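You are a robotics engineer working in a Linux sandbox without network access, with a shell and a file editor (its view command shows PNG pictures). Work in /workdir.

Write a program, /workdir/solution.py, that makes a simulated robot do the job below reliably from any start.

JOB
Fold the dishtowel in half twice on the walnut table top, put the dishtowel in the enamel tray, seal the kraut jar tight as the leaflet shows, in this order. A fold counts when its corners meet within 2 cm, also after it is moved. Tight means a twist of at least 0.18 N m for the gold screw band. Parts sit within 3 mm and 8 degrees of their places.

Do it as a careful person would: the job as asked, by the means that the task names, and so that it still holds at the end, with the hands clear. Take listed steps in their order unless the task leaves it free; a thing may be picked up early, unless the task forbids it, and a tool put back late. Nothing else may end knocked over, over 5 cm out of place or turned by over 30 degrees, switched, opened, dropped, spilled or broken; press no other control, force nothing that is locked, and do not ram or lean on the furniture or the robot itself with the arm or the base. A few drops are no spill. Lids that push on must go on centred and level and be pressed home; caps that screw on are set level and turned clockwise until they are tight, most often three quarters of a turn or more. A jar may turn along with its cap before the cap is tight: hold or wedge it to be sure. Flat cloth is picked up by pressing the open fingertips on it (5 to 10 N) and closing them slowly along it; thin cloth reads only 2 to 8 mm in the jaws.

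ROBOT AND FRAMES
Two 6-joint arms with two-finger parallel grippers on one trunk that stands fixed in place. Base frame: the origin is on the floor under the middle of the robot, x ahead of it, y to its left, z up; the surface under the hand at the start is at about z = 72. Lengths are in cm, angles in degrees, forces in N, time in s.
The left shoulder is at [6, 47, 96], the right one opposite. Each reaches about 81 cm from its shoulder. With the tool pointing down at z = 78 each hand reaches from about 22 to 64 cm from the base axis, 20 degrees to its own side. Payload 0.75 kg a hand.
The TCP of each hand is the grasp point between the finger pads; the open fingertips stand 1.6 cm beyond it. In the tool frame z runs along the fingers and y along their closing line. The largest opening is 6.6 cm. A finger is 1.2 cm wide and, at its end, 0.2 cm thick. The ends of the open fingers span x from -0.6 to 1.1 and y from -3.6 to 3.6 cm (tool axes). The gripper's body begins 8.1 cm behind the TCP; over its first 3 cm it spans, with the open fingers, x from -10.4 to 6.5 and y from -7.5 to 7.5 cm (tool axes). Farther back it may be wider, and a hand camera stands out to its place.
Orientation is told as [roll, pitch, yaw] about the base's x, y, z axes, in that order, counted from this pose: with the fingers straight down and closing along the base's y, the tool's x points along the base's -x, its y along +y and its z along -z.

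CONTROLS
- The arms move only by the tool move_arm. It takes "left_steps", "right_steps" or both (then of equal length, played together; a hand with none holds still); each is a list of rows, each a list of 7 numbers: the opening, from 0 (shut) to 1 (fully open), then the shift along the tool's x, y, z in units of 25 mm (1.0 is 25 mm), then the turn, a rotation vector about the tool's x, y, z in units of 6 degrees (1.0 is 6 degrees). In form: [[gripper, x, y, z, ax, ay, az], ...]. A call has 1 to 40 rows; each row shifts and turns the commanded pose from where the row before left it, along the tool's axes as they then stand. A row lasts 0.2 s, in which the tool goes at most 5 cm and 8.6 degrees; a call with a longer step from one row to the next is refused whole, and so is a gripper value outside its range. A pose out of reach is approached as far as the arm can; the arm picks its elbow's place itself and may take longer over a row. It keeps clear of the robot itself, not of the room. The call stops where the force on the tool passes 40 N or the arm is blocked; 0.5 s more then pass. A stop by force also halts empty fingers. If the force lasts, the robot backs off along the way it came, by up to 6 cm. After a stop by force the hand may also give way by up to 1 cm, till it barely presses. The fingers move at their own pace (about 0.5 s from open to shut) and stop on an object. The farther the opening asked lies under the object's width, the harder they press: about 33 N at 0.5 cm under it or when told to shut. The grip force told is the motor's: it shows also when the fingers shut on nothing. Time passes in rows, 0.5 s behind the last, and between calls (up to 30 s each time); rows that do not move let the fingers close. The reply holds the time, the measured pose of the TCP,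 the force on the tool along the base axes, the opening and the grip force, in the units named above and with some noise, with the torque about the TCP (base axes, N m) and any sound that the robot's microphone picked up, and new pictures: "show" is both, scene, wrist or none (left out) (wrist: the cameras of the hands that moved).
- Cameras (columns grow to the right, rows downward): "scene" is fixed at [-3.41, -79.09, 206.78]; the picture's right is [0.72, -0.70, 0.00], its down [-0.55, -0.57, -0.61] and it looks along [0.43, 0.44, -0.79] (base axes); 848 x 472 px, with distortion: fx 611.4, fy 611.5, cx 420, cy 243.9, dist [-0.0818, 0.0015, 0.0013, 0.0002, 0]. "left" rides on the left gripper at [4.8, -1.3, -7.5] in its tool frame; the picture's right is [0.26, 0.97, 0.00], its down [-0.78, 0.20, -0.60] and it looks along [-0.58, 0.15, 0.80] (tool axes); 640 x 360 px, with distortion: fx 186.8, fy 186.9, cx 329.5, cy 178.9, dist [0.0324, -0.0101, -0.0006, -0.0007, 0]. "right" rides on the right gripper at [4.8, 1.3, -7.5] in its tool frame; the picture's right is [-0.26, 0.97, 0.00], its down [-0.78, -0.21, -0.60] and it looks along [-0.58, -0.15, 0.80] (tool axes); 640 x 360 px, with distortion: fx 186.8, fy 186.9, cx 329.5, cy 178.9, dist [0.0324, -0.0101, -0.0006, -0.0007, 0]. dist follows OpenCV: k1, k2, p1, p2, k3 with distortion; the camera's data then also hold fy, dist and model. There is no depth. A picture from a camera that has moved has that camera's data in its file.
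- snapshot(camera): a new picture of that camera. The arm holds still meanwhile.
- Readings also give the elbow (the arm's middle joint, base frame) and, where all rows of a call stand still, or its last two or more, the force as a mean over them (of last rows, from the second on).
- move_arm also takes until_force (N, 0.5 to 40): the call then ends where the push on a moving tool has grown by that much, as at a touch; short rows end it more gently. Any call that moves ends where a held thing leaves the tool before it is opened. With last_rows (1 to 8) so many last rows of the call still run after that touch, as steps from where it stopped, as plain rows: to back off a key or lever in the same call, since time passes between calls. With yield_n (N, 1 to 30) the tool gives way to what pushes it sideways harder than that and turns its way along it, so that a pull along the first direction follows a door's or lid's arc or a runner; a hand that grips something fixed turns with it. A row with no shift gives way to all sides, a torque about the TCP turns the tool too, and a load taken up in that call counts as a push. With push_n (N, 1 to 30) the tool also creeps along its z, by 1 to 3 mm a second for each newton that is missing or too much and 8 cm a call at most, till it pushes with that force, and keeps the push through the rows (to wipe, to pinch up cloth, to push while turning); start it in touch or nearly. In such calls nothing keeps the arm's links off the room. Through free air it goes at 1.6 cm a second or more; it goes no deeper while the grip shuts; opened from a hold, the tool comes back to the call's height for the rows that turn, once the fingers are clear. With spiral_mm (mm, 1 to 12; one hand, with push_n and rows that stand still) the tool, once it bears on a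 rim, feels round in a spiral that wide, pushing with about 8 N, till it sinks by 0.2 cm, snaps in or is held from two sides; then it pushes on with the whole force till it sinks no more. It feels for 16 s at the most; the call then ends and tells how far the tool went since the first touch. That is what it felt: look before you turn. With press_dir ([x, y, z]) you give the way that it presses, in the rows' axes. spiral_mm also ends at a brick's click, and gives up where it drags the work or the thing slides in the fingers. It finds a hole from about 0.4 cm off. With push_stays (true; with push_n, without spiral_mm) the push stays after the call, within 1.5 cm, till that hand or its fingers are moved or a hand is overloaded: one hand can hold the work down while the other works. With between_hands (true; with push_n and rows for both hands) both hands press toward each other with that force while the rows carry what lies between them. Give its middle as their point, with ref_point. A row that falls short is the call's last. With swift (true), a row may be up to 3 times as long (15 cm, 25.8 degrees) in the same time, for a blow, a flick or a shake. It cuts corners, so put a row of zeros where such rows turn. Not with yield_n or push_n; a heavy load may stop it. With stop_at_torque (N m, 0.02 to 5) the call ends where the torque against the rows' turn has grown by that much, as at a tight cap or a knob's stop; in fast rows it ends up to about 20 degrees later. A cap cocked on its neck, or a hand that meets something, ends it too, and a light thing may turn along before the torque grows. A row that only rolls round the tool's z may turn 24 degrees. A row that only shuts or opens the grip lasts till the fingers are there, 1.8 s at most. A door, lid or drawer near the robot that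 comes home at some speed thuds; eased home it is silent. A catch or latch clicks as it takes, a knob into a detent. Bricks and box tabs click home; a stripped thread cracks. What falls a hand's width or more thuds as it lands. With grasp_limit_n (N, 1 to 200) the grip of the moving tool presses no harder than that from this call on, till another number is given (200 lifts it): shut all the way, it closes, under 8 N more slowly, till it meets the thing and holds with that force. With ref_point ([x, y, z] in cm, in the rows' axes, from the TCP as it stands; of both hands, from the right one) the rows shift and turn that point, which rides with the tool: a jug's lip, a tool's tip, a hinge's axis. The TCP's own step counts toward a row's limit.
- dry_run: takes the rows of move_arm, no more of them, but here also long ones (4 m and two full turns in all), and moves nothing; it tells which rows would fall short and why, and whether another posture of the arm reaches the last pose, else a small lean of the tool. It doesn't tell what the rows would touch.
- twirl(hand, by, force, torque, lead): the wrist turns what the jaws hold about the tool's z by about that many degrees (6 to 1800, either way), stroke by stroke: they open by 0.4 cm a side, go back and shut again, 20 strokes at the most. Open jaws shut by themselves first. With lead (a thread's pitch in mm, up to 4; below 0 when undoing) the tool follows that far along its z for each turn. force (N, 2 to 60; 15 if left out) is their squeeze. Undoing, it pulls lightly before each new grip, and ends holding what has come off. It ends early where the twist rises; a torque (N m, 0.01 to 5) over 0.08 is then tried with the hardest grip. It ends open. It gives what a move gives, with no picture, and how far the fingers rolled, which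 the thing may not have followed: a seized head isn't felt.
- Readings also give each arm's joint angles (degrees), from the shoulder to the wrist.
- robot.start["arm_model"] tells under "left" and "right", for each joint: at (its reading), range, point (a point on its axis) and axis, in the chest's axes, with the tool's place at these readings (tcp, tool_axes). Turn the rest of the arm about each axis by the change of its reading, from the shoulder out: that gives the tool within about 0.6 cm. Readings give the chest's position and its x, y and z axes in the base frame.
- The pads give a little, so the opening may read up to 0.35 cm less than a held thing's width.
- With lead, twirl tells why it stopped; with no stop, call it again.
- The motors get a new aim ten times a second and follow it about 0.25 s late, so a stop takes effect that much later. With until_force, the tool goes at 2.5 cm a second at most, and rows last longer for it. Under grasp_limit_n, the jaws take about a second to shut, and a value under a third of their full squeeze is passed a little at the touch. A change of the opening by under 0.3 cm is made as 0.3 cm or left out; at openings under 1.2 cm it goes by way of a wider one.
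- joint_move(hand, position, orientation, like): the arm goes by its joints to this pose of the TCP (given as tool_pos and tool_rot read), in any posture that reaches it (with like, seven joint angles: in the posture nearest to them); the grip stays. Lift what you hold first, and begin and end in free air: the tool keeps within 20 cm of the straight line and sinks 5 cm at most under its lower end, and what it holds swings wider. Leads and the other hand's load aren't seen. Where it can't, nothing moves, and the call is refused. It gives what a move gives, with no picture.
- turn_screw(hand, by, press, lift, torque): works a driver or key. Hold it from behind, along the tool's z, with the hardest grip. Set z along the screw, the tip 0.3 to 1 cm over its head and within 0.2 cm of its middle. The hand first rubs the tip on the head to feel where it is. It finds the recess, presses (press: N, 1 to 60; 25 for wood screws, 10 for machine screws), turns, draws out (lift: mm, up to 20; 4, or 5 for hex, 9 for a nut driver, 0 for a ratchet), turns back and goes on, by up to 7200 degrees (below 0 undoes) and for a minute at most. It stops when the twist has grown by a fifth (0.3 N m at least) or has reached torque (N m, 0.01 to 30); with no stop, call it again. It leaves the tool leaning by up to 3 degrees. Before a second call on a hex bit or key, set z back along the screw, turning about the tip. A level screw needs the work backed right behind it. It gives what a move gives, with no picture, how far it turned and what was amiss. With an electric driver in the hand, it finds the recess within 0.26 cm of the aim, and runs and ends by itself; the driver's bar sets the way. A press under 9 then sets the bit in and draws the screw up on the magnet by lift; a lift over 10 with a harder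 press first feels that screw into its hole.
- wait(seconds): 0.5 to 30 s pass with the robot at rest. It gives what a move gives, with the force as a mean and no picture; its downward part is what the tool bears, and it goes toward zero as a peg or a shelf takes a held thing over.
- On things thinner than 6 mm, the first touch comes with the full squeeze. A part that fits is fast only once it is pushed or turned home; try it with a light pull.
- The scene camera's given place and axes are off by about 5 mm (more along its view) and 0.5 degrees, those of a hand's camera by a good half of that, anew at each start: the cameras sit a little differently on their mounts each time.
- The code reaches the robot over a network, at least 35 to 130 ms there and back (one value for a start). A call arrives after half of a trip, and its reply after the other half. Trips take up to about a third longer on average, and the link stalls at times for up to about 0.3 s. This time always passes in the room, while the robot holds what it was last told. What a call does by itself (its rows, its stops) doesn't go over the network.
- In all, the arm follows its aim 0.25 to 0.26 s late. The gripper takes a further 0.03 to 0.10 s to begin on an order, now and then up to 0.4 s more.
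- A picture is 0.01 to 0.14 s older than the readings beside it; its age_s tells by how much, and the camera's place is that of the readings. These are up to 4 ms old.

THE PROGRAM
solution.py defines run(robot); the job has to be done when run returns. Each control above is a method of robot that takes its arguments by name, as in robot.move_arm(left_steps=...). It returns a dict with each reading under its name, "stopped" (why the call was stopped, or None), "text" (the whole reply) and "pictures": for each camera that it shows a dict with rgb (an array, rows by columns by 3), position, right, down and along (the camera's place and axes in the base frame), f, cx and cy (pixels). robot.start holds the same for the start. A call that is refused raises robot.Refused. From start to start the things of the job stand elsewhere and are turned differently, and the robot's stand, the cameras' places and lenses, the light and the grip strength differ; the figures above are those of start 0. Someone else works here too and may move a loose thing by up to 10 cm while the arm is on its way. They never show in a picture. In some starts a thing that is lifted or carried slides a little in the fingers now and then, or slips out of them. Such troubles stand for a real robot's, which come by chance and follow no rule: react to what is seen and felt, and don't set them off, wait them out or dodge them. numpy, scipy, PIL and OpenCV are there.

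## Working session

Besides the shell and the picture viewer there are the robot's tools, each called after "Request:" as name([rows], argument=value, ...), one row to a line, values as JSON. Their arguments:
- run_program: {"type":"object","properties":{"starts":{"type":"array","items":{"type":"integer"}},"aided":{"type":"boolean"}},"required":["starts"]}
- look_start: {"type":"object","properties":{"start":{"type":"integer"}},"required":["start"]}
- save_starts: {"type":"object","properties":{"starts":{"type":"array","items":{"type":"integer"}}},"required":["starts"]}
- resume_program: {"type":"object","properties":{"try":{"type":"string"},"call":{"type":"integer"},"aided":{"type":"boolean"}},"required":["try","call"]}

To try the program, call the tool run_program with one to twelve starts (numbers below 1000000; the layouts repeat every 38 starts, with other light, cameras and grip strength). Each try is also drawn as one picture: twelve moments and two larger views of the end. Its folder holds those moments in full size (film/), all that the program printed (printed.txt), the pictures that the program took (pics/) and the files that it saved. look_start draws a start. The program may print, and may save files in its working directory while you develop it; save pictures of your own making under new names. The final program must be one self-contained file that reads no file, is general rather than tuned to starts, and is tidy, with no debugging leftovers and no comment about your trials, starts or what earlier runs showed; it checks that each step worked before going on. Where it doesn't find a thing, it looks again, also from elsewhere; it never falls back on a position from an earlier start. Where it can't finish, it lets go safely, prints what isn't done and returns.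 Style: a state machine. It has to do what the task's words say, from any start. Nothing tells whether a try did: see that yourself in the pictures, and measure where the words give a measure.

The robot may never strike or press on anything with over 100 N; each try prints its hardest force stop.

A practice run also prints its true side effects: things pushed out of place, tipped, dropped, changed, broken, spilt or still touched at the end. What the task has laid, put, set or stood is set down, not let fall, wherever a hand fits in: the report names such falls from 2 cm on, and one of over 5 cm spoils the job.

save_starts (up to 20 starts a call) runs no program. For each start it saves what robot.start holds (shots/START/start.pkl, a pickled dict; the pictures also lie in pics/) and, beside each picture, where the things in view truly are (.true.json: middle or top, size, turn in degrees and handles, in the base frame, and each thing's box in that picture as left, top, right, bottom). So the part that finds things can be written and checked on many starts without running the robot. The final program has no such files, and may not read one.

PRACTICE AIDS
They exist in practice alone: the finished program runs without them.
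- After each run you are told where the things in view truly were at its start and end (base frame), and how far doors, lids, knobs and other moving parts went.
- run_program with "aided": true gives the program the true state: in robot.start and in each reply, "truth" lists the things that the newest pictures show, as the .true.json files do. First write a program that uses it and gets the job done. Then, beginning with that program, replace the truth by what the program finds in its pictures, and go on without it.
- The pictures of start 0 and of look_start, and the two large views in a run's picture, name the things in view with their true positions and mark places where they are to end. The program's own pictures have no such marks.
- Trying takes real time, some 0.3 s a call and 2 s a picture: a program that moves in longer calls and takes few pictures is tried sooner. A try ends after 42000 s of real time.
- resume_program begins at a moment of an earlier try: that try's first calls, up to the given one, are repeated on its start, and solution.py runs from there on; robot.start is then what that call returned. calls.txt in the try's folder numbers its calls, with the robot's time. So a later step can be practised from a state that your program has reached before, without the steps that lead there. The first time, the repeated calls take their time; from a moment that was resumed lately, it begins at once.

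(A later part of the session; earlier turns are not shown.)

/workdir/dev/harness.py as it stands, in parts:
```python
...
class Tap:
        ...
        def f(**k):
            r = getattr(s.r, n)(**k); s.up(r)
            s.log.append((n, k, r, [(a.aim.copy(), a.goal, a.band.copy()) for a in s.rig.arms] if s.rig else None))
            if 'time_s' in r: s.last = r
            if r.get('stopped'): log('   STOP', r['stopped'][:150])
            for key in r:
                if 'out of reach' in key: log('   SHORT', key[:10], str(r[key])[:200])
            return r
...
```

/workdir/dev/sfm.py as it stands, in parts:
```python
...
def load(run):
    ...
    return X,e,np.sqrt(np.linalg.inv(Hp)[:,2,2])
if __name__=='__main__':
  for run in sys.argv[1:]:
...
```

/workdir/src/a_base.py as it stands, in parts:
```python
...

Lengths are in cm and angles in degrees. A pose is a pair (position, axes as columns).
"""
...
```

Request:
run_program(starts=[3,4,5,6,8,10,13,14], aided=true)

```text
start 3: the program ran to its end; ended at 64 s after 26 calls; force stops 0; side effects: none; picture: runs/014_start3/film.png
truly, at the start (base frame, cm): dishtowel middle [45.9, -0.1, 72.1], its own corners [[30.7, 20.8, 72.1], [30.7, -19.4, 72.1], [60.5, -20.4, 72.1], [60.4, 19.9, 72.1]], 100% lying open; walnut table top top [59.0, 2.0, 72.0], turned -90.0 degrees; enamel tray top [50.7, -34.0, 72.4], turned -96.0 degrees; kraut jar middle [51.0, 30.5, 77.7], turned 166.0 degrees; stoneware pickle weight middle [61.9, 26.5, 73.0], turned 3.0 degrees; orange jar gasket middle [57.7, 45.5, 74.4], turned -96.0 degrees; white airlock lid middle [37.8, 30.6, 73.0], turned 128.0 degrees; black rubber bung middle [65.6, 43.7, 72.9], turned 84.0 degrees; clear airlock chamber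 middle [51.9, 51.9, 74.5], turned 129.0 degrees; green airlock bell middle [69.7, 31.0, 73.5], turned -70.0 degrees; gold screw band middle [33.9, 46.8, 72.9], turned -153.0 degrees; red airlock cap middle [29.0, 31.0, 72.8], turned -39.0 degrees; airlock parts board middle [51.7, 46.2, 73.5], turned -96.0 degrees; enamel tray middle [50.7, -34.0, 73.2], turned -96.0 degrees
truly, at the end (base frame, cm): dishtowel middle [38.3, 0.6, 73.7], its own corners [[40.7, 7.2, 72.1], [35.4, -3.2, 72.2], [34.4, -1.4, 72.3], [41.3, 4.6, 72.2]], 23% lying open; walnut table top top [59.0, 2.0, 72.0], turned -90.0 degrees; enamel tray top [50.7, -34.0, 72.4], turned -96.0 degrees; kraut jar middle [51.0, 30.5, 77.7], turned 166.0 degrees; stoneware pickle weight middle [61.9, 26.5, 73.0], turned 3.0 degrees; orange jar gasket middle [57.7, 45.5, 74.4], turned -96.0 degrees; white airlock lid middle [37.8, 30.6, 73.0], turned 128.0 degrees; black rubber bung middle [65.6, 43.7, 72.9], turned 84.0 degrees; clear airlock chamber middle [51.9, 51.9, 74.5], turned 129.0 degrees; green airlock bell middle [69.7, 31.0, 73.5], turned -70.0 degrees; gold screw band middle [33.9, 46.8, 72.9], turned -153.0 degrees; red airlock cap middle [29.0, 31.0, 72.8], turned -39.0 degrees; airlock parts board middle [51.7, 46.2, 73.5], turned -96.0 degrees; enamel tray middle [50.7, -34.0, 73.2], turned -96.0 degrees; kraut jar leaflet middle [77.6, 4.2, 85.3], turned -92.0 degrees

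start 4: the program ran to its end; ended at 47 s after 18 calls; force stops 0; side effects: none; picture: runs/014_start4/film.png
truly, at the start (base frame, cm): dishtowel middle [45.9, -0.1, 72.1], its own corners [[30.7, 20.8, 72.1], [30.7, -19.4, 72.1], [60.5, -20.4, 72.1], [60.4, 19.9, 72.1]], 100% lying open; walnut table top top [59.0, 2.0, 72.0], turned -90.0 degrees; enamel tray top [53.2, -38.2, 72.4], turned -89.0 degrees; kraut jar middle [56.6, 25.5, 77.7], turned -81.0 degrees; stoneware pickle weight middle [52.5, 33.8, 73.0], turned -3.0 degrees; orange jar gasket middle [54.8, 43.5, 74.4], turned -103.0 degrees; white airlock lid middle [45.5, 31.3, 73.0], turned -146.0 degrees; black rubber bung middle [62.1, 48.4, 72.9], turned -80.0 degrees; clear airlock chamber middle [25.9, 31.7, 74.5], turned 35.0 degrees; green airlock bell middle [66.7, 26.1, 73.5], turned 24.0 degrees; gold screw band middle [35.3, 25.6, 72.9], turned -27.0 degrees; red airlock cap middle [34.6, 40.8, 72.8], turned 49.0 degrees; airlock parts board middle [49.0, 44.8, 73.5], turned -103.0 degrees
truly, at the end (base frame, cm): dishtowel middle [49.4, 3.2, 72.9], its own corners [[52.2, 22.4, 72.1], [50.9, -13.7, 72.1], [53.3, -15.3, 72.1], [53.5, 19.9, 72.1]], 38% lying open; walnut table top top [59.0, 2.0, 72.0], turned -90.0 degrees; enamel tray top [53.2, -38.2, 72.4], turned -89.0 degrees; kraut jar middle [56.6, 25.5, 77.7], turned -81.0 degrees; stoneware pickle weight middle [52.5, 33.8, 73.0], turned -3.0 degrees; orange jar gasket middle [54.8, 43.5, 74.4], turned -103.0 degrees; white airlock lid middle [45.5, 31.3, 73.0], turned -146.0 degrees; black rubber bung middle [62.1, 48.4, 72.9], turned -80.0 degrees; clear airlock chamber middle [25.9, 31.7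, 74.5], turned 35.0 degrees; green airlock bell middle [66.7, 26.1, 73.5], turned 24.0 degrees; gold screw band middle [35.3, 25.6, 72.9], turned -27.0 degrees; red airlock cap middle [34.6, 40.8, 72.8], turned 49.0 degrees; airlock parts board middle [49.0, 44.8, 73.5], turned -103.0 degrees; kraut jar leaflet middle [78.2, -3.0, 85.3], turned -98.0 degrees; enamel tray middle [53.2, -38.2, 73.2], turned -89.0 degrees

start 5: the program ran to its end; ended at 64 s after 25 calls; force stops 0; side effects: none; picture: runs/014_start5/film.png
truly, at the start (base frame, cm): dishtowel middle [44.2, -0.2, 72.1], its own corners [[28.0, 20.0, 72.1], [29.8, -20.1, 72.1], [59.5, -19.8, 72.1], [57.7, 20.4, 72.1]], 100% lying open; walnut table top top [59.0, 2.0, 72.0], turned -90.0 degrees; kraut jar middle [52.9, 33.0, 77.7], turned -90.0 degrees; stoneware pickle weight middle [45.3, 54.7, 73.0], turned -55.0 degrees; orange jar gasket middle [56.5, 43.0, 74.4], turned -90.0 degrees; white airlock lid middle [66.5, 47.4, 73.0], turned -114.0 degrees; black rubber bung middle [51.9, 49.0, 72.9], turned -23.0 degrees; clear airlock chamber middle [37.5, 26.7, 74.5], turned 41.0 degrees; green airlock bell middle [72.1, 30.7, 73.5], turned 37.0 degrees; gold screw band middle [28.6, 36.0, 72.9], turned 167.0 degrees; red airlock cap middle [40.9, 24.5, 72.8], turned 122.0 degrees; airlock parts board middle [50.5, 43.0, 73.5], turned -90.0 degrees; kraut jar leaflet middle [75.6, -0.2, 85.3], turned -83.0 degrees
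truly, at the end (base frame, cm): dishtowel middle [38.9, -7.7, 73.2], its own corners [[33.8, 3.9, 72.1], [41.0, -1.4, 72.1], [45.7, -2.7, 72.1], [37.9, 5.7, 72.5]], 26% lying open; walnut table top top [59.0, 2.0, 72.0], turned -90.0 degrees; enamel tray top [56.0, -38.0, 72.4], turned -95.0 degrees; kraut jar middle [52.9, 33.0, 77.7], turned -90.0 degrees; stoneware pickle weight middle [45.3, 54.7, 73.0], turned -55.0 degrees; orange jar gasket middle [56.5, 43.0, 74.4], turned -90.0 degrees; white airlock lid middle [66.5, 47.4, 73.0], turned -114.0 degrees; black rubber bung middle [51.9, 49.0, 72.9], turned -23.0 degrees; clear airlock chamber middle [37.5, 26.7, 74.5], turned 41.0 degrees; green airlock bell middle [72.1, 30.7, 73.5], turned 37.0 degrees; gold screw band middle [28.6, 36.0, 72.9], turned 167.0 degrees; red airlock cap middle [40.9, 24.5, 72.8], turned 122.0 degrees; airlock parts board middle [50.5, 43.0, 73.5], turned -90.0 degrees; enamel tray middle [56.0, -38.0, 73.2], turned -95.0 degrees

start 6: the program ran to its end; ended at 71 s after 24 calls; force stops 0; side effects: none; picture: runs/014_start6/film.png
truly, at the start (base frame, cm): dishtowel middle [46.9, -5.9, 72.1], its own corners [[30.7, 14.3, 72.1], [32.5, -25.8, 72.1], [62.2, -25.6, 72.1], [60.4, 14.6, 72.1]], 100% lying open; walnut table top top [59.0, -3.0, 72.0], turned -90.0 degrees; enamel tray top [43.9, -43.5, 72.4], turned -79.0 degrees; kraut jar middle [60.3, 21.4, 77.7], turned -77.0 degrees; stoneware pickle weight middle [38.5, 21.3, 73.0], turned -180.0 degrees; orange jar gasket middle [56.0, 38.3, 74.4], turned -87.0 degrees; white airlock lid middle [49.0, 20.5, 73.0], turned -34.0 degrees; black rubber bung middle [44.9, 28.9, 72.9], turned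 150.0 degrees; clear airlock chamber middle [33.4, 28.0, 74.5], turned -162.0 degrees; green airlock bell middle [51.1, 46.0, 73.5], turned 124.0 degrees; gold screw band middle [31.7, 35.8, 72.9], turned 151.0 degrees; red airlock cap middle [64.4, 34.2, 72.8], turned 137.0 degrees; airlock parts board middle [50.0, 38.0, 73.5], turned -87.0 degrees
truly, at the end (base frame, cm): dishtowel middle [45.8, -9.9, 73.4], its own corners [[46.3, -7.5, 72.5], [48.7, -4.2, 72.3], [50.8, -4.6, 72.1], [49.1, -5.8, 72.1]], 23% lying open; walnut table top top [59.0, -3.0, 72.0], turned -90.0 degrees; enamel tray top [43.9, -43.5, 72.4], turned -79.0 degrees; kraut jar middle [60.3, 21.4, 77.7], turned -77.0 degrees; stoneware pickle weight middle [38.5, 21.3, 73.0], turned -180.0 degrees; orange jar gasket middle [56.0, 38.3, 74.4], turned -87.0 degrees; white airlock lid middle [49.0, 20.5, 73.0], turned -34.0 degrees; black rubber bung middle [44.9, 28.9, 72.9], turned 150.0 degrees; clear airlock chamber middle [33.4, 28.0, 74.5], turned -162.0 degrees; green airlock bell middle [51.1, 46.0, 73.5], turned 124.0 degrees; gold screw band middle [31.7, 35.8, 72.9], turned 151.0 degrees; red airlock cap middle [64.4, 34.2, 72.8], turned 137.0 degrees; airlock parts board middle [50.0, 38.0, 73.5], turned -87.0 degrees; enamel tray middle [43.9, -43.5, 73.2], turned -79.0 degrees; kraut jar leaflet middle [79.4, 10.6, 85.3], turned -89.0 degrees

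start 8: the program ran to its end; ended at 9 s after 5 calls; force stops 0; side effects: kraut towel is still touched; picture: runs/014_start8/film.png
truly, at the start (base frame, cm): dishtowel middle [49.3, -11.0, 72.1], its own corners [[34.2, 10.0, 72.1], [34.0, -30.2, 72.1], [63.7, -31.4, 72.1], [63.9, 8.9, 72.1]], 100% lying open; walnut table top top [59.0, -8.0, 72.0], turned -90.0 degrees; enamel tray top [54.5, -47.2, 72.4], turned -83.0 degrees; kraut jar middle [61.6, 20.3, 77.7], turned -163.0 degrees; stoneware pickle weight middle [46.2, 12.3, 73.0], turned 179.0 degrees; orange jar gasket middle [55.8, 32.6, 74.4], turned -105.0 degrees; white airlock lid middle [42.7, 21.4, 73.0], turned 8.0 degrees; black rubber bung middle [63.4, 37.8, 72.9], turned -95.0 degrees; clear airlock chamber middle [50.7, 22.5, 74.5], turned -55.0 degrees; green airlock bell middle [37.1, 28.3, 73.5], turned 4.0 degrees; gold screw band middle [31.1, 16.8, 72.9], turned 168.0 degrees; red airlock cap middle [28.7, 33.8, 72.8], turned 116.0 degrees; airlock parts board middle [50.0, 34.1, 73.5], turned -105.0 degrees
truly, at the end (base frame, cm): dishtowel middle [49.4, -11.0, 72.1], its own corners [[34.2, 10.0, 72.1], [34.1, -30.2, 72.1], [63.7, -31.4, 72.1], [63.9, 8.9, 72.1]], 100% lying open; walnut table top top [59.0, -8.0, 72.0], turned -90.0 degrees; enamel tray top [54.5, -47.2, 72.4], turned -83.0 degrees; kraut jar middle [61.6, 20.3, 77.7], turned -163.0 degrees; stoneware pickle weight middle [46.2, 12.3, 73.0], turned 179.0 degrees; orange jar gasket middle [55.8, 32.6, 74.4], turned -105.0 degrees; white airlock lid middle [42.7, 21.4, 73.0], turned 8.0 degrees; black rubber bung middle [63.4, 37.8, 72.9], turned -95.0 degrees; clear airlock chamber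 middle [50.7, 22.5, 74.5], turned -55.0 degrees; green airlock bell middle [37.1, 28.3, 73.5], turned 4.0 degrees; gold screw band middle [31.1, 16.8, 72.9], turned 168.0 degrees; red airlock cap middle [28.7, 33.8, 72.8], turned 116.0 degrees; enamel tray middle [54.5, -47.2, 73.2], turned -83.0 degrees; airlock parts board middle [50.0, 34.1, 73.5], turned -105.0 degrees; kraut jar leaflet middle [81.4, -7.8, 85.3], turned -87.0 degrees

start 10: the program ran to its end; ended at 41 s after 20 calls; force stops 0; side effects: none; picture: runs/014_start10/film.png
truly, at the start (base frame, cm): dishtowel middle [45.9, -10.1, 72.1], its own corners [[30.7, 10.8, 72.1], [30.7, -29.4, 72.1], [60.5, -30.4, 72.1], [60.4, 9.9, 72.1]], 100% lying open; walnut table top top [59.0, -8.0, 72.0], turned -90.0 degrees; enamel tray top [50.4, -49.0, 72.4], turned -66.0 degrees; kraut jar middle [44.1, 16.7, 77.7], turned -30.0 degrees; stoneware pickle weight middle [53.8, 22.5, 73.0], turned 139.0 degrees; orange jar gasket middle [59.9, 33.3, 74.4], turned -89.0 degrees; white airlock lid middle [26.7, 32.0, 73.0], turned 91.0 degrees; black rubber bung middle [58.6, 40.2, 72.9], turned 90.0 degrees; clear airlock chamber middle [39.6, 26.2, 74.5], turned -128.0 degrees; green airlock bell middle [62.0, 44.8, 73.5], turned 84.0 degrees; gold screw band middle [31.3, 17.8, 72.9], turned 173.0 degrees; red airlock cap middle [35.8, 36.4, 72.8], turned -174.0 degrees; airlock parts board middle [53.9, 33.2, 73.5], turned -89.0 degrees
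truly, at the end (base frame, cm): dishtowel middle [49.8, -9.7, 72.7], its own corners [[51.9, 10.9, 72.1], [56.7, -27.2, 72.1], [56.9, -28.9, 72.1], [52.8, 8.2, 72.1]], 44% lying open; walnut table top top [59.0, -8.0, 72.0], turned -90.0 degrees; enamel tray top [50.4, -49.0, 72.4], turned -66.0 degrees; kraut jar middle [44.1, 16.7, 77.7], turned -30.0 degrees; stoneware pickle weight middle [53.8, 22.5, 73.0], turned 139.0 degrees; orange jar gasket middle [59.9, 33.3, 74.4], turned -89.0 degrees; white airlock lid middle [26.7, 32.0, 73.0], turned 91.0 degrees; black rubber bung middle [58.6, 40.2, 72.9], turned 90.0 degrees; clear airlock chamber middle [39.6, 26.2, 74.5], turned -128.0 degrees; green airlock bell middle [62.0, 44.8, 73.5], turned 84.0 degrees; gold screw band middle [31.3, 17.8, 72.9], turned 173.0 degrees; red airlock cap middle [35.8, 36.4, 72.8], turned -174.0 degrees; airlock parts board middle [53.9, 33.2, 73.5], turned -89.0 degrees; enamel tray middle [50.4, -49.0, 73.2], turned -66.0 degrees; kraut jar leaflet middle [81.3, -2.4, 85.3], turned -92.0 degrees

start 13: the program ran to its end; ended at 65 s after 23 calls; force stops 0; side effects: none; picture: runs/014_start13/film.png
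truly, at the start (base frame, cm): dishtowel middle [41.0, -5.1, 72.1], its own corners [[25.7, 15.8, 72.1], [25.8, -24.4, 72.1], [55.5, -25.4, 72.1], [55.4, 14.9, 72.1]], 100% lying open; walnut table top top [54.0, -3.0, 72.0], turned -90.0 degrees; kraut jar middle [50.3, 21.0, 77.7], turned -96.0 degrees; stoneware pickle weight middle [53.9, 29.7, 73.0], turned -98.0 degrees; orange jar gasket middle [62.3, 44.4, 74.4], turned -69.0 degrees; white airlock lid middle [38.5, 21.5, 73.0], turned -90.0 degrees; black rubber bung middle [42.5, 16.4, 72.9], turned 11.0 degrees; clear airlock chamber middle [36.3, 45.3, 74.5], turned -61.0 degrees; green airlock bell middle [23.6, 38.3, 73.5], turned -63.0 degrees; gold screw band middle [28.8, 21.1, 72.9], turned -162.0 degrees; red airlock cap middle [37.4, 34.6, 72.8], turned -117.0 degrees; airlock parts board middle [56.7, 42.3, 73.5], turned -69.0 degrees
truly, at the end (base frame, cm): dishtowel middle [36.7, -5.2, 73.6], its own corners [[35.3, 5.5, 72.1], [36.3, -3.6, 72.1], [44.8, -0.5, 72.8], [39.3, 5.5, 72.5]], 24% lying open; walnut table top top [54.0, -3.0, 72.0], turned -90.0 degrees; kraut jar middle [50.3, 21.0, 77.7], turned -96.0 degrees; stoneware pickle weight middle [53.9, 29.7, 73.0], turned -98.0 degrees; orange jar gasket middle [62.3, 44.4, 74.4], turned -69.0 degrees; white airlock lid middle [38.5, 21.5, 73.0], turned -90.0 degrees; black rubber bung middle [42.5, 16.4, 72.9], turned 11.0 degrees; clear airlock chamber middle [36.3, 45.3, 74.5], turned -61.0 degrees; green airlock bell middle [23.6, 38.3, 73.5], turned -63.0 degrees; gold screw band middle [28.8, 21.1, 72.9], turned -162.0 degrees; red airlock cap middle [37.4, 34.6, 72.8], turned -117.0 degrees; airlock parts board middle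 [56.7, 42.3, 73.5], turned -69.0 degrees; enamel tray middle [46.4, -44.2, 73.2], turned -101.0 degrees

start 14: the program ran to its end; ended at 40 s after 18 calls; force stops 0; side effects: none; picture: runs/014_start14/film.png
truly, at the start (base frame, cm): dishtowel middle [47.4, -1.5, 72.1], its own corners [[32.1, 19.4, 72.1], [32.1, -20.8, 72.1], [61.8, -21.8, 72.1], [61.8, 18.4, 72.1]], 100% lying open; walnut table top top [59.0, 2.0, 72.0], turned -90.0 degrees; enamel tray top [54.0, -38.2, 72.4], turned -117.0 degrees; kraut jar middle [50.1, 29.1, 77.7], turned -71.0 degrees; stoneware pickle weight middle [67.7, 33.8, 73.0], turned -110.0 degrees; orange jar gasket middle [56.5, 43.0, 74.4], turned -90.0 degrees; white airlock lid middle [60.8, 32.5, 73.0], turned 98.0 degrees; black rubber bung middle [62.9, 40.4, 72.9], turned -159.0 degrees; clear airlock chamber middle [26.3, 29.6, 74.5], turned 118.0 degrees; green airlock bell middle [36.7, 33.7, 73.5], turned 156.0 degrees; gold screw band middle [55.5, 55.7, 72.9], turned -122.0 degrees; red airlock cap middle [37.7, 24.5, 72.8], turned -49.0 degrees; airlock parts board middle [50.5, 43.0, 73.5], turned -90.0 degrees
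truly, at the end (base frame, cm): dishtowel middle [47.7, -1.5, 72.2], its own corners [[53.2, 19.7, 72.1], [55.5, -20.1, 72.1], [55.8, -21.2, 72.3], [53.5, 18.3, 72.3]], 53% lying open; walnut table top top [59.0, 2.0, 72.0], turned -90.0 degrees; enamel tray top [54.0, -38.2, 72.4], turned -117.0 degrees; kraut jar middle [50.1, 29.1, 77.7], turned -71.0 degrees; stoneware pickle weight middle [67.7, 33.8, 73.0], turned -110.0 degrees; orange jar gasket middle [56.5, 43.0, 74.4], turned -90.0 degrees; white airlock lid middle [60.8, 32.5, 73.0], turned 98.0 degrees; black rubber bung middle [62.9, 40.4, 72.9], turned -159.0 degrees; clear airlock chamber middle [26.3, 29.6, 74.5], turned 118.0 degrees; green airlock bell middle [36.7, 33.7, 73.5], turned 156.0 degrees; gold screw band middle [55.5, 55.7, 72.9], turned -122.0 degrees; red airlock cap middle [37.7, 24.5, 72.8], turned -49.0 degrees; airlock parts board middle [50.5, 43.0, 73.5], turned -90.0 degrees; kraut jar leaflet middle [79.4, 4.9, 85.3], turned -91.0 degrees; enamel tray middle [54.0, -38.2, 73.2], turned -117.0 degrees
```

```bash
cd /workdir && for s in 3 4 5 6 8 10 13 14; do echo == $s; cut -c1-230 runs/014_start$s/log.txt | grep -v start; done; ls runs/014_start6/pics
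```

```text
== 3
[5 t9] press l[45.5 15.5 73.6] w6.0 Fz8 r[ 45.5 -15.1  73.6] w6.0 Fz8 | [[30.7, 20.8, 72.1], [30.7, -19.4, 72.1], [60.5, -20.4, 72.1], [60.4, 19.9, 72.1]] 72.2
[7 t22] lift l[45.4 15.4 76.7] w0.22 Fz-8 r[ 45.6 -14.9  76.9] w0.24 Fz-7 | [[33.5, 20.9, 72.1], [33.8, -19.4, 72.1], [57.4, -20.4, 72.1], [57.3, 19.8, 72.1]] 77.3
[9 t27] high l[56.  15.6 87. ] w0.22 Fz-0 r[ 56.  -15.2  87.3] w0.24 Fz-2 | [[55.5, 20.7, 72.5], [55.4, -18.8, 72.8], [56.1, -20.2, 73.0], [56.3, 18.7, 72.3]] 87.6
[10 t28]    SHORT left hand  row 2 (row 2: the arm is stretched; short by 0.5 cm and 0.0 degrees)
[11 t31] laid l[39.1 15.7 73.8] w0.22 Fz6 r[ 40.5 -14.7  75.5] w0.24 Fz4 | [[51.6, 21.5, 72.1], [52.8, -18.4, 72.1], [53.1, -19.8, 72.2], [51.8, 20.0, 72.3]] 75.7
[13 t35] end1 l[40.  15.3 89.6] w6.59 Fz-8 r[ 39.3 -14.7  88.5] w6.59 Fz-8 | [[53.0, 21.0, 72.1], [52.6, -18.5, 72.1], [52.9, -19.9, 72.2], [53.2, 19.5, 72.2]] 73.9
[13 t35] [39.5 40.9  1.4  1.5 38.  39.4]
[18 t45] press l[34.4 35.2 94.9] w6.59 Fz-3 r[40.1  0.4 73.7] w6.02 Fz8 | [[50.7, 21.4, 72.1], [52.5, -18.5, 72.1], [52.7, -19.9, 72.2], [51.0, 20.0, 72.2]] 73.8
[20 t50] lift l[34.3 35.2 94.9] w6.59 Fz-2 r[40.2  0.7 76.8] w0.19 Fz-6 | [[47.5, 21.0, 72.1], [49.7, -16.9, 72.1], [49.5, -17.5, 72.2], [48.0, 19.7, 72.3]] 77.5
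[22 t56] high l[34.3 35.2 94.9] w6.59 Fz-2 r[34.2  5.  92.7] w0.19 Fz-0 | [[40.2, 7.7, 72.1], [36.2, -0.6, 72.1], [34.7, 1.1, 72.8], [41.2, 6.3, 72.1]] 92.2
[24 t61] laid l[34.3 35.2 95. ] w6.59 Fz-2 r[41.7 -5.4 75.2] w0.19 Fz-4 | [[40.7, 7.2, 72.1], [35.5, -3.2, 72.2], [34.5, -1.4, 72.3], [41.3, 4.5, 72.2]] 77.0
[26 t64] end2 l[34.3 35.2 95. ] w6.59 Fz-2 r[40.1 -6.9 89.1] w6.59 Fz-7 | [[40.7, 7.2, 72.1], [35.4, -3.2, 72.2], [34.4, -1.4, 72.3], [41.3, 4.6, 72.2]] 77.4
[26 t64] [11.7 10.7  2.1  2.7  9.8  9.1]
== 4
[5 t9] press l[45.6 15.4 73.9] w5.99 Fz9 r[ 45.6 -14.9  73.8] w5.99 Fz8 | [[30.8, 20.8, 72.1], [30.8, -19.5, 72.1], [60.5, -20.4, 72.1], [60.3, 19.8, 72.1]] 72.2
[7 t18] lift l[45.6 15.3 76.8] w0.25 Fz-7 r[ 45.6 -14.7  76.9] w0.23 Fz-8 | [[33.3, 20.8, 72.1], [33.9, -19.5, 72.1], [57.7, -20.3, 72.1], [57.4, 19.9, 72.1]] 77.0
[9 t22] high l[56.2 15.4 87.9] w0.25 Fz-4 r[ 55.7 -15.2  86.3] w0.23 Fz-2 | [[55.9, 21.2, 73.4], [54.4, -18.6, 72.2], [56.1, -19.9, 72.1], [56.1, 19.0, 73.1]] 87.8
[11 t27]    SHORT right hand row 9 (row 9: joint 2 at its end (1 is at the shoulder); short by 2.1 cm and 1.0 degrees)
[11 t27] laid l[40.5 15.8 73.9] w0.25 Fz32 r[51.6 -5.  76.8] w0.23 Fz4 | [[51.4, 22.2, 73.2], [51.0, -13.6, 72.1], [53.4, -15.1, 72.1], [52.3, 19.5, 72.6]] 77.0
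[13 t38] end1 l[40.4 15.2 87.8] w6.59 Fz-8 r[50.1 -6.3 91.3] w6.59 Fz-6 | [[52.2, 22.4, 72.1], [50.9, -13.7, 72.1], [53.3, -15.3, 72.1], [53.5, 19.9, 72.1]] 77.3
[13 t38] [36.1 37.7  2.9  2.8 33.7 35.2]
[15 t43]    SHORT right hand row 5 (row 5: joint 2 at its end (1 is at the shoulder); short by 1.2 cm and 0.0 degrees)
[16 t44]    SHORT right hand row 2 (row 2: joint 2 at its end (1 is at the shoulder); short by 0.9 cm and 1.0 degrees)
[16 t44] press l[32.  36.2 92.6] w6.59 Fz-3 r[41.9  2.6 78.2] w6.02 Fz0 | [[52.2, 22.4, 72.1], [50.9, -13.7, 72.1], [53.3, -15.3, 72.1], [53.5, 19.9, 72.1]] 77.3
[18 t47]    SHORT right hand row 1 (row 1: joint 2 at its end (1 is at the shoulder); short by 0.6 cm and 2.0 degrees)
[18 t47] lift l[31.9 36.3 92.6] w6.59 Fz-2 r[41.4  2.1 77.3] w0.0 Fz-0 | [[52.2, 22.4, 72.1], [50.9, -13.7, 72.1], [53.3, -15.3, 72.1], [53.5, 19.9, 72.1]] 77.3
== 5
[4 t8] press l[43.1 15.2 74. ] w6.0 Fz11 r[ 44.4 -14.8  73.9] w6.0 Fz9 | [[28.1, 20.1, 72.1], [29.8, -20.1, 72.1], [59.5, -19.8, 72.1], [57.7, 20.3, 72.1]] 72.2
[6 t16] lift l[42.9 15.3 76.6] w0.24 Fz-8 r[ 44.3 -14.7  76.6] w0.22 Fz-8 | [[30.8, 20.2, 72.1], [33.2, -20.0, 72.1], [57.3, -19.8, 72.1], [55.1, 20.4, 72.1]] 76.6
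[8 t21] high l[54.9 15.1 87.6] w0.24 Fz2 r[ 55.6 -14.2  88.9] w0.22 Fz1 | [[55.7, 20.7, 72.8], [55.2, -19.0, 72.1], [55.5, -20.2, 72.1], [57.4, 19.1, 73.0]] 87.4
[10 t25] laid l[37.1 15.  74.6] w0.24 Fz3 r[ 38.8 -15.3  73.9] w0.26 Fz18 | [[49.5, 21.2, 72.1], [52.0, -18.8, 72.1], [52.7, -20.0, 72.2], [50.1, 19.7, 72.3]] 74.4
[11 t27]    SHORT right hand row 1 (row 1: the arm can't take that pose from this posture; short by 0.0 cm and 3.0 degrees)
[12 t30] end1 l[37.  15.  88.1] w6.56 Fz-8 r[ 38.  -15.4  90.1] w6.6 Fz-8 | [[49.3, 21.3, 72.1], [53.2, -18.2, 72.1], [53.9, -19.5, 72.2], [49.9, 19.9, 72.3]] 73.8
[12 t30] [39.7 41.1  1.5  1.5 38.2 39.6]
[17 t40] press l[34.7 35.  95. ] w6.56 Fz-1 r[ 30.7 -16.6  73.9] w5.96 Fz21 | [[38.4, 9.9, 72.1], [45.8, -24.5, 72.1], [46.4, -25.3, 73.4], [39.0, 8.3, 72.3]] 75.3
[19 t45] lift l[34.7 35.  95. ] w6.56 Fz-2 r[ 35.6 -10.4  79.6] w0.28 Fz-5 | [[32.3, 10.3, 72.1], [44.1, -22.1, 72.1], [44.4, -22.9, 72.2], [33.8, 8.9, 72.3]] 80.2
[21 t49]    SHORT right hand row 5 (row 5: the arm would meet the robot's body; short by 4.9 cm and 0.0 degrees)
[21 t49] high l[34.7 35.  95.1] w6.56 Fz-2 r[ 19.  -30.6  83.2] w0.3 Fz-1 | [[13.6, -28.5, 60.7], [22.4, -27.9, 67.7], [26.7, -26.4, 72.4], [17.6, -22.3, 63.1]] 83.7
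[23 t61] laid l[34.6 35.  95.1] w6.56 Fz-2 r[ 37.5 -15.2  74.5] w0.3 Fz-3 | [[33.6, 3.6, 72.1], [41.1, -1.4, 72.1], [45.8, -2.6, 72.1], [37.6, 5.3, 72.7]] 76.2
[25 t64] end2 l[34.6 35.1 95.1] w6.56 Fz-1 r[ 33.1 -19.7  87.6] w6.6 Fz-3 | [[33.8, 3.9, 72.1], [41.0, -1.4, 72.1], [45.7, -2.7, 72.1], [37.9, 5.7, 72.5]] 76.4
[25 t64] [ 8.9 13.6  4.9  4.5  7.7 11.5]
== 6
[4 t8] press l[45.7  9.6 73.8] w6.0 Fz10 r[ 47.2 -20.6  73.8] w5.97 Fz10 | [[30.7, 14.3, 72.1], [32.6, -25.9, 72.1], [62.2, -25.5, 72.1], [60.4, 14.6, 72.1]] 72.2
[6 t21] lift l[45.7  9.3 77.2] w0.25 Fz-6 r[ 47.  -20.6  76.6] w0.23 Fz-7 | [[33.5, 14.5, 72.1], [35.2, -25.8, 72.1], [59.6, -25.5, 72.1], [56.8, 14.6, 72.1]] 77.3
[8 t26] high l[53.7 11.5 87.5] w0.25 Fz0 r[ 58.1 -19.3  87.2] w0.25 Fz-1 | [[52.0, 16.3, 73.5], [58.0, -22.9, 72.2], [58.6, -23.9, 72.2], [55.0, 14.4, 73.1]] 87.6
[10 t30]    SHORT left hand  row 8 (row 8: joint 2 at its end (1 is at the shoulder); short by 2.2 cm and 2.0 degrees)
[10 t30] laid l[49.1  1.9 79.5] w0.25 Fz4 r[ 42.3 -21.5  74.3] w0.25 Fz4 | [[48.1, 11.2, 74.5], [54.8, -25.9, 72.1], [55.1, -27.6, 72.1], [57.8, 5.2, 72.1]] 79.5
[12 t34] end1 l[47.1  3.8 93.9] w6.6 Fz0 r[ 42.4 -21.2  89. ] w6.6 Fz-8 | [[48.1, 11.3, 74.4], [54.8, -25.9, 72.1], [55.1, -27.8, 72.1], [58.0, 5.3, 72.1]] 77.6
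[12 t34] [37.8 39.7  1.9 11.6 31.4 33.2]
[16 t43] press l[34.6 34.9 94.5] w6.6 Fz-1 r[46.9 -9.6 73.9] w5.92 Fz20 | [[48.1, 11.3, 74.4], [54.8, -25.9, 72.1], [55.1, -27.8, 72.1], [58.0, 5.3, 72.1]] 77.6
[18 t51] lift l[34.5 35.  94.6] w6.6 Fz-1 r[46.7 -9.6 78.1] w0.33 Fz-7 | [[47.1, 8.2, 74.3], [54.3, -23.8, 72.1], [54.5, -25.2, 72.2], [57.0, 2.4, 72.1]] 79.1
[20 t57] high l[34.4 35.  94.6] w6.6 Fz-2 r[41.1 -0.8 89. ] w0.33 Fz-0 | [[45.2, -6.6, 72.3], [46.6, -2.3, 72.3], [48.4, -2.6, 72.2], [48.1, -3.7, 72.1]] 89.9
[22 t62] laid l[34.4 35.  94.6] w6.6 Fz-1 r[ 47.2 -17.3  75.1] w0.33 Fz7 | [[46.3, -7.5, 72.5], [48.7, -4.2, 72.3], [50.8, -4.7, 72.1], [49.1, -5.8, 72.1]] 77.2
[24 t71] end2 l[34.4 35.  94.7] w6.6 Fz-2 r[ 47.8 -17.6  90.3] w6.6 Fz-8 | [[46.3, -7.5, 72.5], [48.7, -4.2, 72.3], [50.8, -4.6, 72.1], [49.1, -5.8, 72.1]] 76.8
[24 t71] [4.1 5.4 2.1 3.3 1.6 2.1]
== 8
[2 t4]    SHORT left hand  row 18 (row 18: joint 2 at its end (1 is at the shoulder); short by 1.2 cm and 1.0 degrees)
[3 t6]    SHORT left hand  row 4 (row 4: joint 2 at its end (1 is at the shoulder); short by 1.0 cm and 1.0 degrees)
[3 t6] press l[48.9  4.7 76.6] w6.0 Fz2 r[ 48.7 -26.   75.3] w6.0 Fz6 | [[34.2, 10.0, 72.1], [34.0, -30.2, 72.1], [63.7, -31.4, 72.1], [63.9, 8.9, 72.1]] 72.2
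[5 t9]    SHORT left hand  row 2 (row 2: joint 2 at its end (1 is at the shoulder); short by 1.0 cm and 1.0 degrees)
[5 t9] lift l[48.7  4.9 75.2] w0.0 Fz-0 r[ 49.1 -25.9  74.1] w0.0 Fz6 | [[34.2, 10.0, 72.1], [34.0, -30.2, 72.1], [63.7, -31.4, 72.1], [63.9, 8.9, 72.1]] 72.2
== 10
[5 t9] press l[45.6  5.4 73.8] w5.99 Fz11 r[ 45.7 -24.9  73.9] w5.99 Fz13 | [[30.7, 10.8, 72.1], [30.7, -29.5, 72.1], [60.4, -30.4, 72.1], [60.4, 9.9, 72.1]] 72.2
[7 t18] lift l[45.7  5.1 77.4] w0.22 Fz-5 r[ 45.7 -25.1  76.8] w0.22 Fz-8 | [[34.2, 10.9, 72.1], [33.8, -29.3, 72.1], [58.0, -30.4, 72.1], [57.3, 9.8, 72.1]] 77.7
[9 t22] high l[51.4  7.8 86.1] w0.22 Fz-1 r[ 56.6 -23.   87.8] w0.22 Fz-1 | [[52.7, 12.2, 72.1], [56.8, -26.5, 73.0], [56.9, -27.8, 73.2], [53.1, 10.5, 72.1]] 87.7
[11 t25]    SHORT left hand  row 3 (row 3: joint 2 at its end (1 is at the shoulder); short by 1.2 cm and 0.0 degrees)
[11 t25] laid l[49.7  4.8 84.1] w0.22 Fz0 r[ 47.1 -25.5  79.9] w0.22 Fz-5 | [[51.6, 11.1, 72.1], [56.8, -27.2, 72.1], [57.3, -28.7, 72.1], [52.8, 8.4, 72.1]] 84.1
[13 t28] end1 l[47.6  7.  99.3] w6.59 Fz1 r[ 46.7 -25.8  95.4] w6.59 Fz-7 | [[51.9, 10.9, 72.1], [56.7, -27.2, 72.1], [56.9, -28.9, 72.1], [52.8, 8.2, 72.1]] 75.3
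[13 t28] [38.4 40.1  1.7  2.8 35.6 37.3]
[18 t38] press l[36.8 34.6 95.6] w6.59 Fz-0 r[ 40.5 -11.1  73.7] w5.99 Fz11 | [[51.9, 10.9, 72.1], [56.7, -27.2, 72.1], [56.9, -28.9, 72.1], [52.8, 8.2, 72.1]] 75.3
[20 t41] lift l[36.8 34.6 95.6] w6.59 Fz-1 r[ 40.3 -11.   76.4] w0.0 Fz-8 | [[51.9, 10.9, 72.1], [56.7, -27.2, 72.1], [56.9, -28.9, 72.1], [52.8, 8.2, 72.1]] 75.3
== 13
[4 t8] press l[40.5 10.4 73.6] w6.01 Fz6 r[ 40.6 -19.9  73.7] w6.01 Fz5 | [[25.7, 15.8, 72.1], [25.8, -24.4, 72.1], [55.5, -25.4, 72.1], [55.4, 14.9, 72.1]] 72.2
[6 t26] lift l[40.2 10.5 76.7] w0.23 Fz-6 r[ 40.6 -19.9  76.9] w0.21 Fz-7 | [[28.0, 15.8, 72.1], [28.5, -24.5, 72.1], [52.0, -25.2, 72.1], [51.6, 14.9, 72.1]] 77.2
[8 t30] high l[52.6 10.3 88.3] w0.23 Fz0 r[ 52.6 -20.   87.7] w0.21 Fz-3 | [[51.8, 15.9, 74.1], [51.6, -24.0, 73.1], [52.6, -25.3, 73.2], [53.7, 14.3, 74.2]] 88.7
[10 t35] laid l[34.7 10.6 74.6] w0.23 Fz4 r[ 34.7 -19.9  74.5] w0.21 Fz4 | [[46.5, 16.0, 72.1], [46.8, -24.2, 72.1], [47.2, -25.2, 72.3], [47.2, 14.8, 72.2]] 74.7
[12 t38] end1 l[34.4 10.6 87.8] w6.59 Fz-8 r[ 34.8 -20.1  88.4] w6.59 Fz-8 | [[46.5, 16.0, 72.1], [46.8, -24.1, 72.1], [47.1, -25.2, 72.3], [47.2, 14.8, 72.2]] 73.8
[12 t38] [40.1 41.2  1.1  1.4 38.9 40. ]
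[15 t46] press l[35.  35.  95.3] w6.59 Fz-1 r[35.1 -4.7 73.6] w6.34 Fz12 | [[46.1, 15.9, 72.1], [46.6, -23.9, 72.1], [47.0, -25.0, 72.3], [46.9, 14.7, 72.2]] 73.9
[17 t51] lift l[35.  35.  95.3] w6.59 Fz-2 r[35.1 -4.7 77. ] w0.69 Fz-7 | [[43.6, 14.3, 72.1], [44.1, -21.6, 72.1], [44.2, -22.5, 72.3], [44.5, 13.2, 72.2]] 77.8
[19 t56] high l[34.9 35.  95.3] w6.59 Fz-2 r[32.5  5.  90.9] w0.67 Fz-2 | [[36.4, 5.2, 72.1], [37.0, -1.9, 72.1], [43.0, 3.2, 72.1], [36.9, 5.5, 72.1]] 91.5
[21 t61] laid l[34.9 35.  95.4] w6.59 Fz-2 r[ 35.1 -12.4  74.8] w0.69 Fz3 | [[35.5, 5.5, 72.1], [36.3, -3.6, 72.1], [44.8, -0.5, 72.8], [39.6, 5.2, 72.2]] 76.9
[23 t65] end2 l[34.9 35.  95.4] w6.59 Fz-2 r[ 34.8 -13.3  88.4] w6.59 Fz-8 | [[35.3, 5.5, 72.1], [36.3, -3.6, 72.1], [44.8, -0.5, 72.8], [39.3, 5.5, 72.5]] 76.7
[23 t65] [ 9.2 11.2  9.   4.   9.6  8.1]
== 14
[5 t9] press l[46.9 14.3 73.6] w5.98 Fz8 r[ 46.9 -16.3  73.7] w5.98 Fz12 | [[32.1, 19.4, 72.1], [32.2, -20.8, 72.1], [61.8, -21.8, 72.1], [61.8, 18.5, 72.1]] 72.2
[7 t18] lift l[46.9 14.  76.8] w0.22 Fz-7 r[ 46.9 -16.2  76.5] w0.25 Fz-7 | [[35.2, 19.6, 72.1], [34.9, -20.6, 72.1], [59.1, -21.7, 72.1], [58.8, 18.4, 72.1]] 77.4
[9 t22] high l[55.5 14.7 86.3] w0.22 Fz-3 r[ 56.7 -16.3  87.4] w0.25 Fz0 | [[55.6, 19.3, 72.1], [55.9, -20.0, 72.8], [56.1, -21.3, 72.9], [56.5, 17.5, 72.1]] 87.4
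[11 t26] laid l[40.7 14.2 74.2] w0.22 Fz2 r[ 41.8 -16.7  73.7] w0.25 Fz17 | [[53.4, 19.6, 72.1], [54.4, -20.6, 72.1], [54.6, -21.6, 72.3], [53.7, 18.2, 72.3]] 74.4
[13 t31] end1 l[41.1 14.1 88.7] w6.59 Fz-8 r[ 41.7 -14.9  90.3] w6.59 Fz-9 | [[53.2, 19.7, 72.1], [55.5, -20.1, 72.1], [55.8, -21.2, 72.3], [53.5, 18.3, 72.3]] 73.9
[13 t31] [39.9 41.   1.1  1.4 38.5 39.6]
[15 t36]    SHORT right hand row 6 (row 6: joint 2 at its end (1 is at the shoulder); short by 2.6 cm and 1.0 degrees)
[16 t37]    SHORT right hand row 1 (row 1: joint 2 at its end (1 is at the shoulder); short by 0.9 cm and 1.0 degrees)
[16 t37] press l[34.9 35.  94.9] w6.59 Fz-0 r[45.7 -0.7 76. ] w6.59 Fz3 | [[53.2, 19.7, 72.1], [55.5, -20.1, 72.1], [55.8, -21.2, 72.3], [53.5, 18.3, 72.3]] 73.9
[18 t40]    SHORT right hand row 1 (row 1: joint 2 at its end (1 is at the shoulder); short by 0.8 cm and 1.0 degrees)
[18 t40] lift l[34.9 35.1 94.9] w6.59 Fz-1 r[45.5 -0.9 75.1] w0.0 Fz2 | [[53.2, 19.7, 72.1], [55.5, -20.1, 72.1], [55.8, -21.2, 72.3], [53.5, 18.3, 72.3]] 73.9
000_left.json
000_left.png
000_right.json
000_right.png
000_scene.json
000_scene.png
001_scene.json
001_scene.png
008_scene.json
008_scene.png
010_scene.json
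010_scene.png
011_scene.json
011_scene.png
012_scene.json
012_scene.png
014_left.json
014_left.png
014_right.json
014_right.png
014_scene.json
014_scene.png
015_left.json
015_left.png
015_right.json
015_right.png
015_scene.json
015_scene.png
021_right.json
021_right.png
021_scene.json
021_scene.png
023_scene.json
023_scene.png
024_scene.json
024_scene.png
025_scene.json
025_scene.png
028_right.json
028_right.png
028_scene.json
028_scene.png
```

View /workdir/runs/014_start6/film.png

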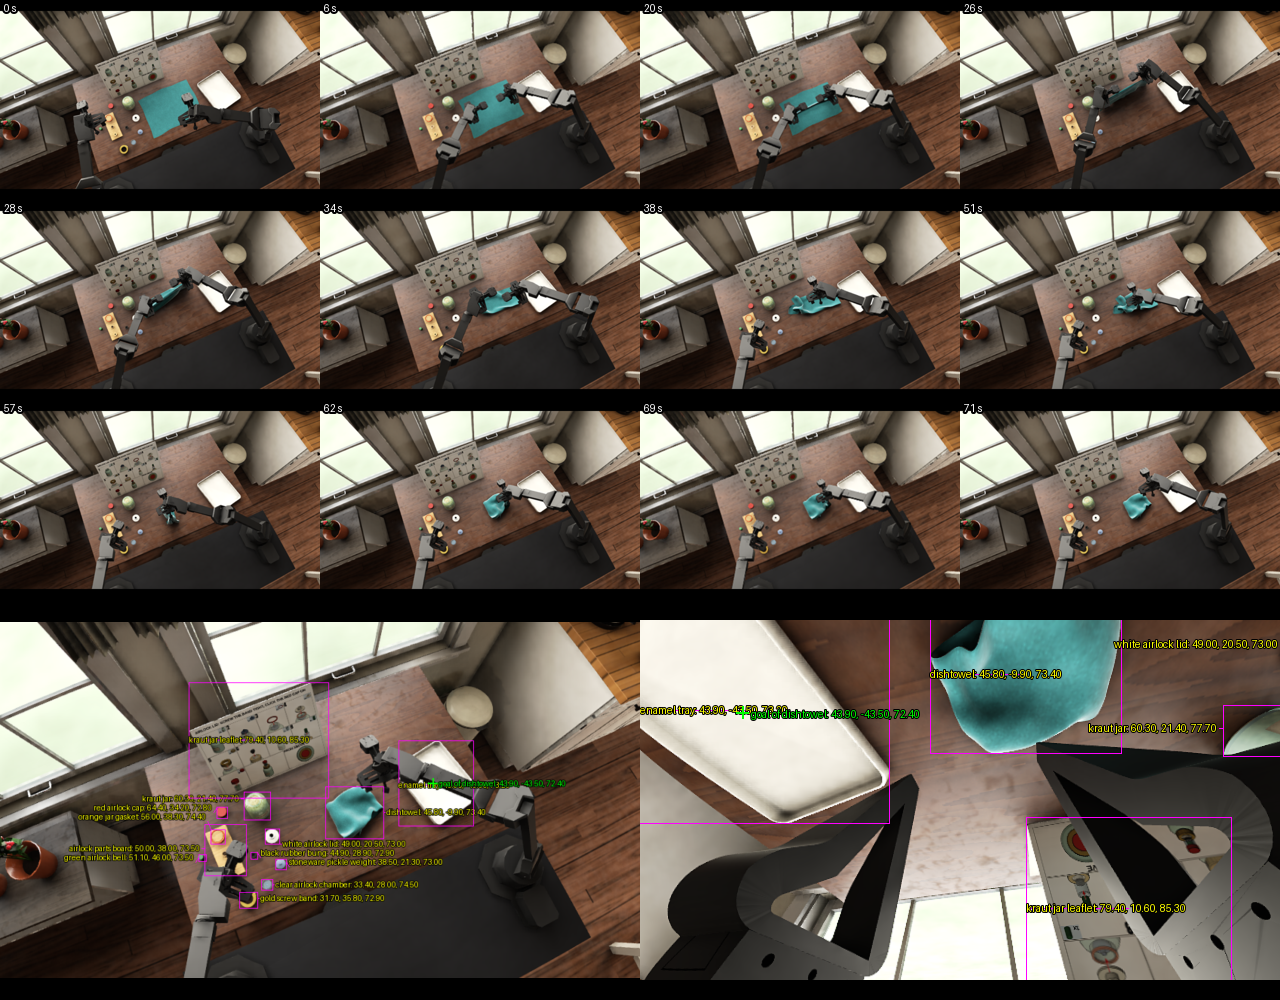

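```bash
cd /workdir && cat dev/mont.py; ls runs/014_start13/pics | grep png | tr '\n' ' '; cat > dev/cm.py <<'E'
import sys,glob,json,cv2,numpy as np
# cloth montage: cm.py RUNDIR out [scale] : crops scene pictures round the table centre
def crop(f,P=(45,-8,76),r=95):
    j=json.load(open(f[:-4]+'.json')); im=cv2.imread(f)
    j=j.get('camera',j); A=np.array([j['right'],j['down'],j['along']]); l=A@(np.array(P)-np.array(j['position']))
    c=(l[:2]/l[2]*j['f']+[j['cx'],j['cy']]); r=j['f']*32/l[2]
    M=np.array([[160/r,0,160-c[0]*160/r],[0,160/r,160-c[1]*160/r]])
    o=cv2.warpAffine(im,M,(320,320),flags=cv2.INTER_CUBIC); cv2.putText(o,f.split('/')[-3][-7:]+' '+f.split('/')[-1][:3],(3,14),0,.5,(0,255,255),1); return o
if __name__=='__main__':
    fs=[f for d in sys.argv[2:] for f in sorted(glob.glob(d))]
    ims=[crop(f) if 'scene' in f else cv2.copyMakeBorder(cv2.resize(cv2.imread(f)[::-1,::-1],(320,180),interpolation=cv2.INTER_AREA),70,70,0,0,0) for f in fs]
    n=5; ims+=[ims[0]*0]*(-len(ims)%n)
    cv2.imwrite(sys.argv[1],np.vstack([np.hstack(ims[i:i+n]) for i in range(0,len(ims),n)]))
E
python dev/cm.py v/a.png 'runs/014_start13/pics/0[0-9][0-9]_scene.png' 'runs/014_start13/pics/0[12]*_right.png'
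```

```text
import cv2,numpy as np,sys,glob
def mont(files,out,cols=2,scale=1.0,crop=None,flip=True,label=True):
    ims=[]
    for f in files:
        i=cv2.imread(f) if isinstance(f,str) else f
        if flip and not (isinstance(f,str) and 'scene' in f): i=i[::-1,::-1]
        if crop: i=i[crop[1]:crop[3],crop[0]:crop[2]]
        i=cv2.resize(np.ascontiguousarray(i),None,fx=scale,fy=scale,interpolation=cv2.INTER_CUBIC if scale>1 else cv2.INTER_AREA)
        if label and isinstance(f,str): cv2.putText(i,f.split('/')[-1][:-4],(3,14),0,.5,(0,255,255),1)
        ims.append(i)
    H=max(i.shape[0] for i in ims);W=max(i.shape[1] for i in ims)
    ims=[cv2.copyMakeBorder(i,0,H-i.shape[0],0,W-i.shape[1],0) for i in ims]
    while len(ims)%cols: ims.append(np.zeros_like(ims[0]))
    cv2.imwrite(out,np.vstack([np.hstack(ims[i:i+cols]) for i in range(0,len(ims),cols)]))
000_left.png 000_right.png 000_scene.png 001_scene.png 008_scene.png 010_scene.png 011_scene.png 012_scene.png 014_left.png 014_right.png 014_scene.png 015_left.png 015_right.png 015_scene.png 020_right.png 020_scene.png 022_scene.png 023_scene.png 024_scene.png 026_right.png 026_scene.png 
```

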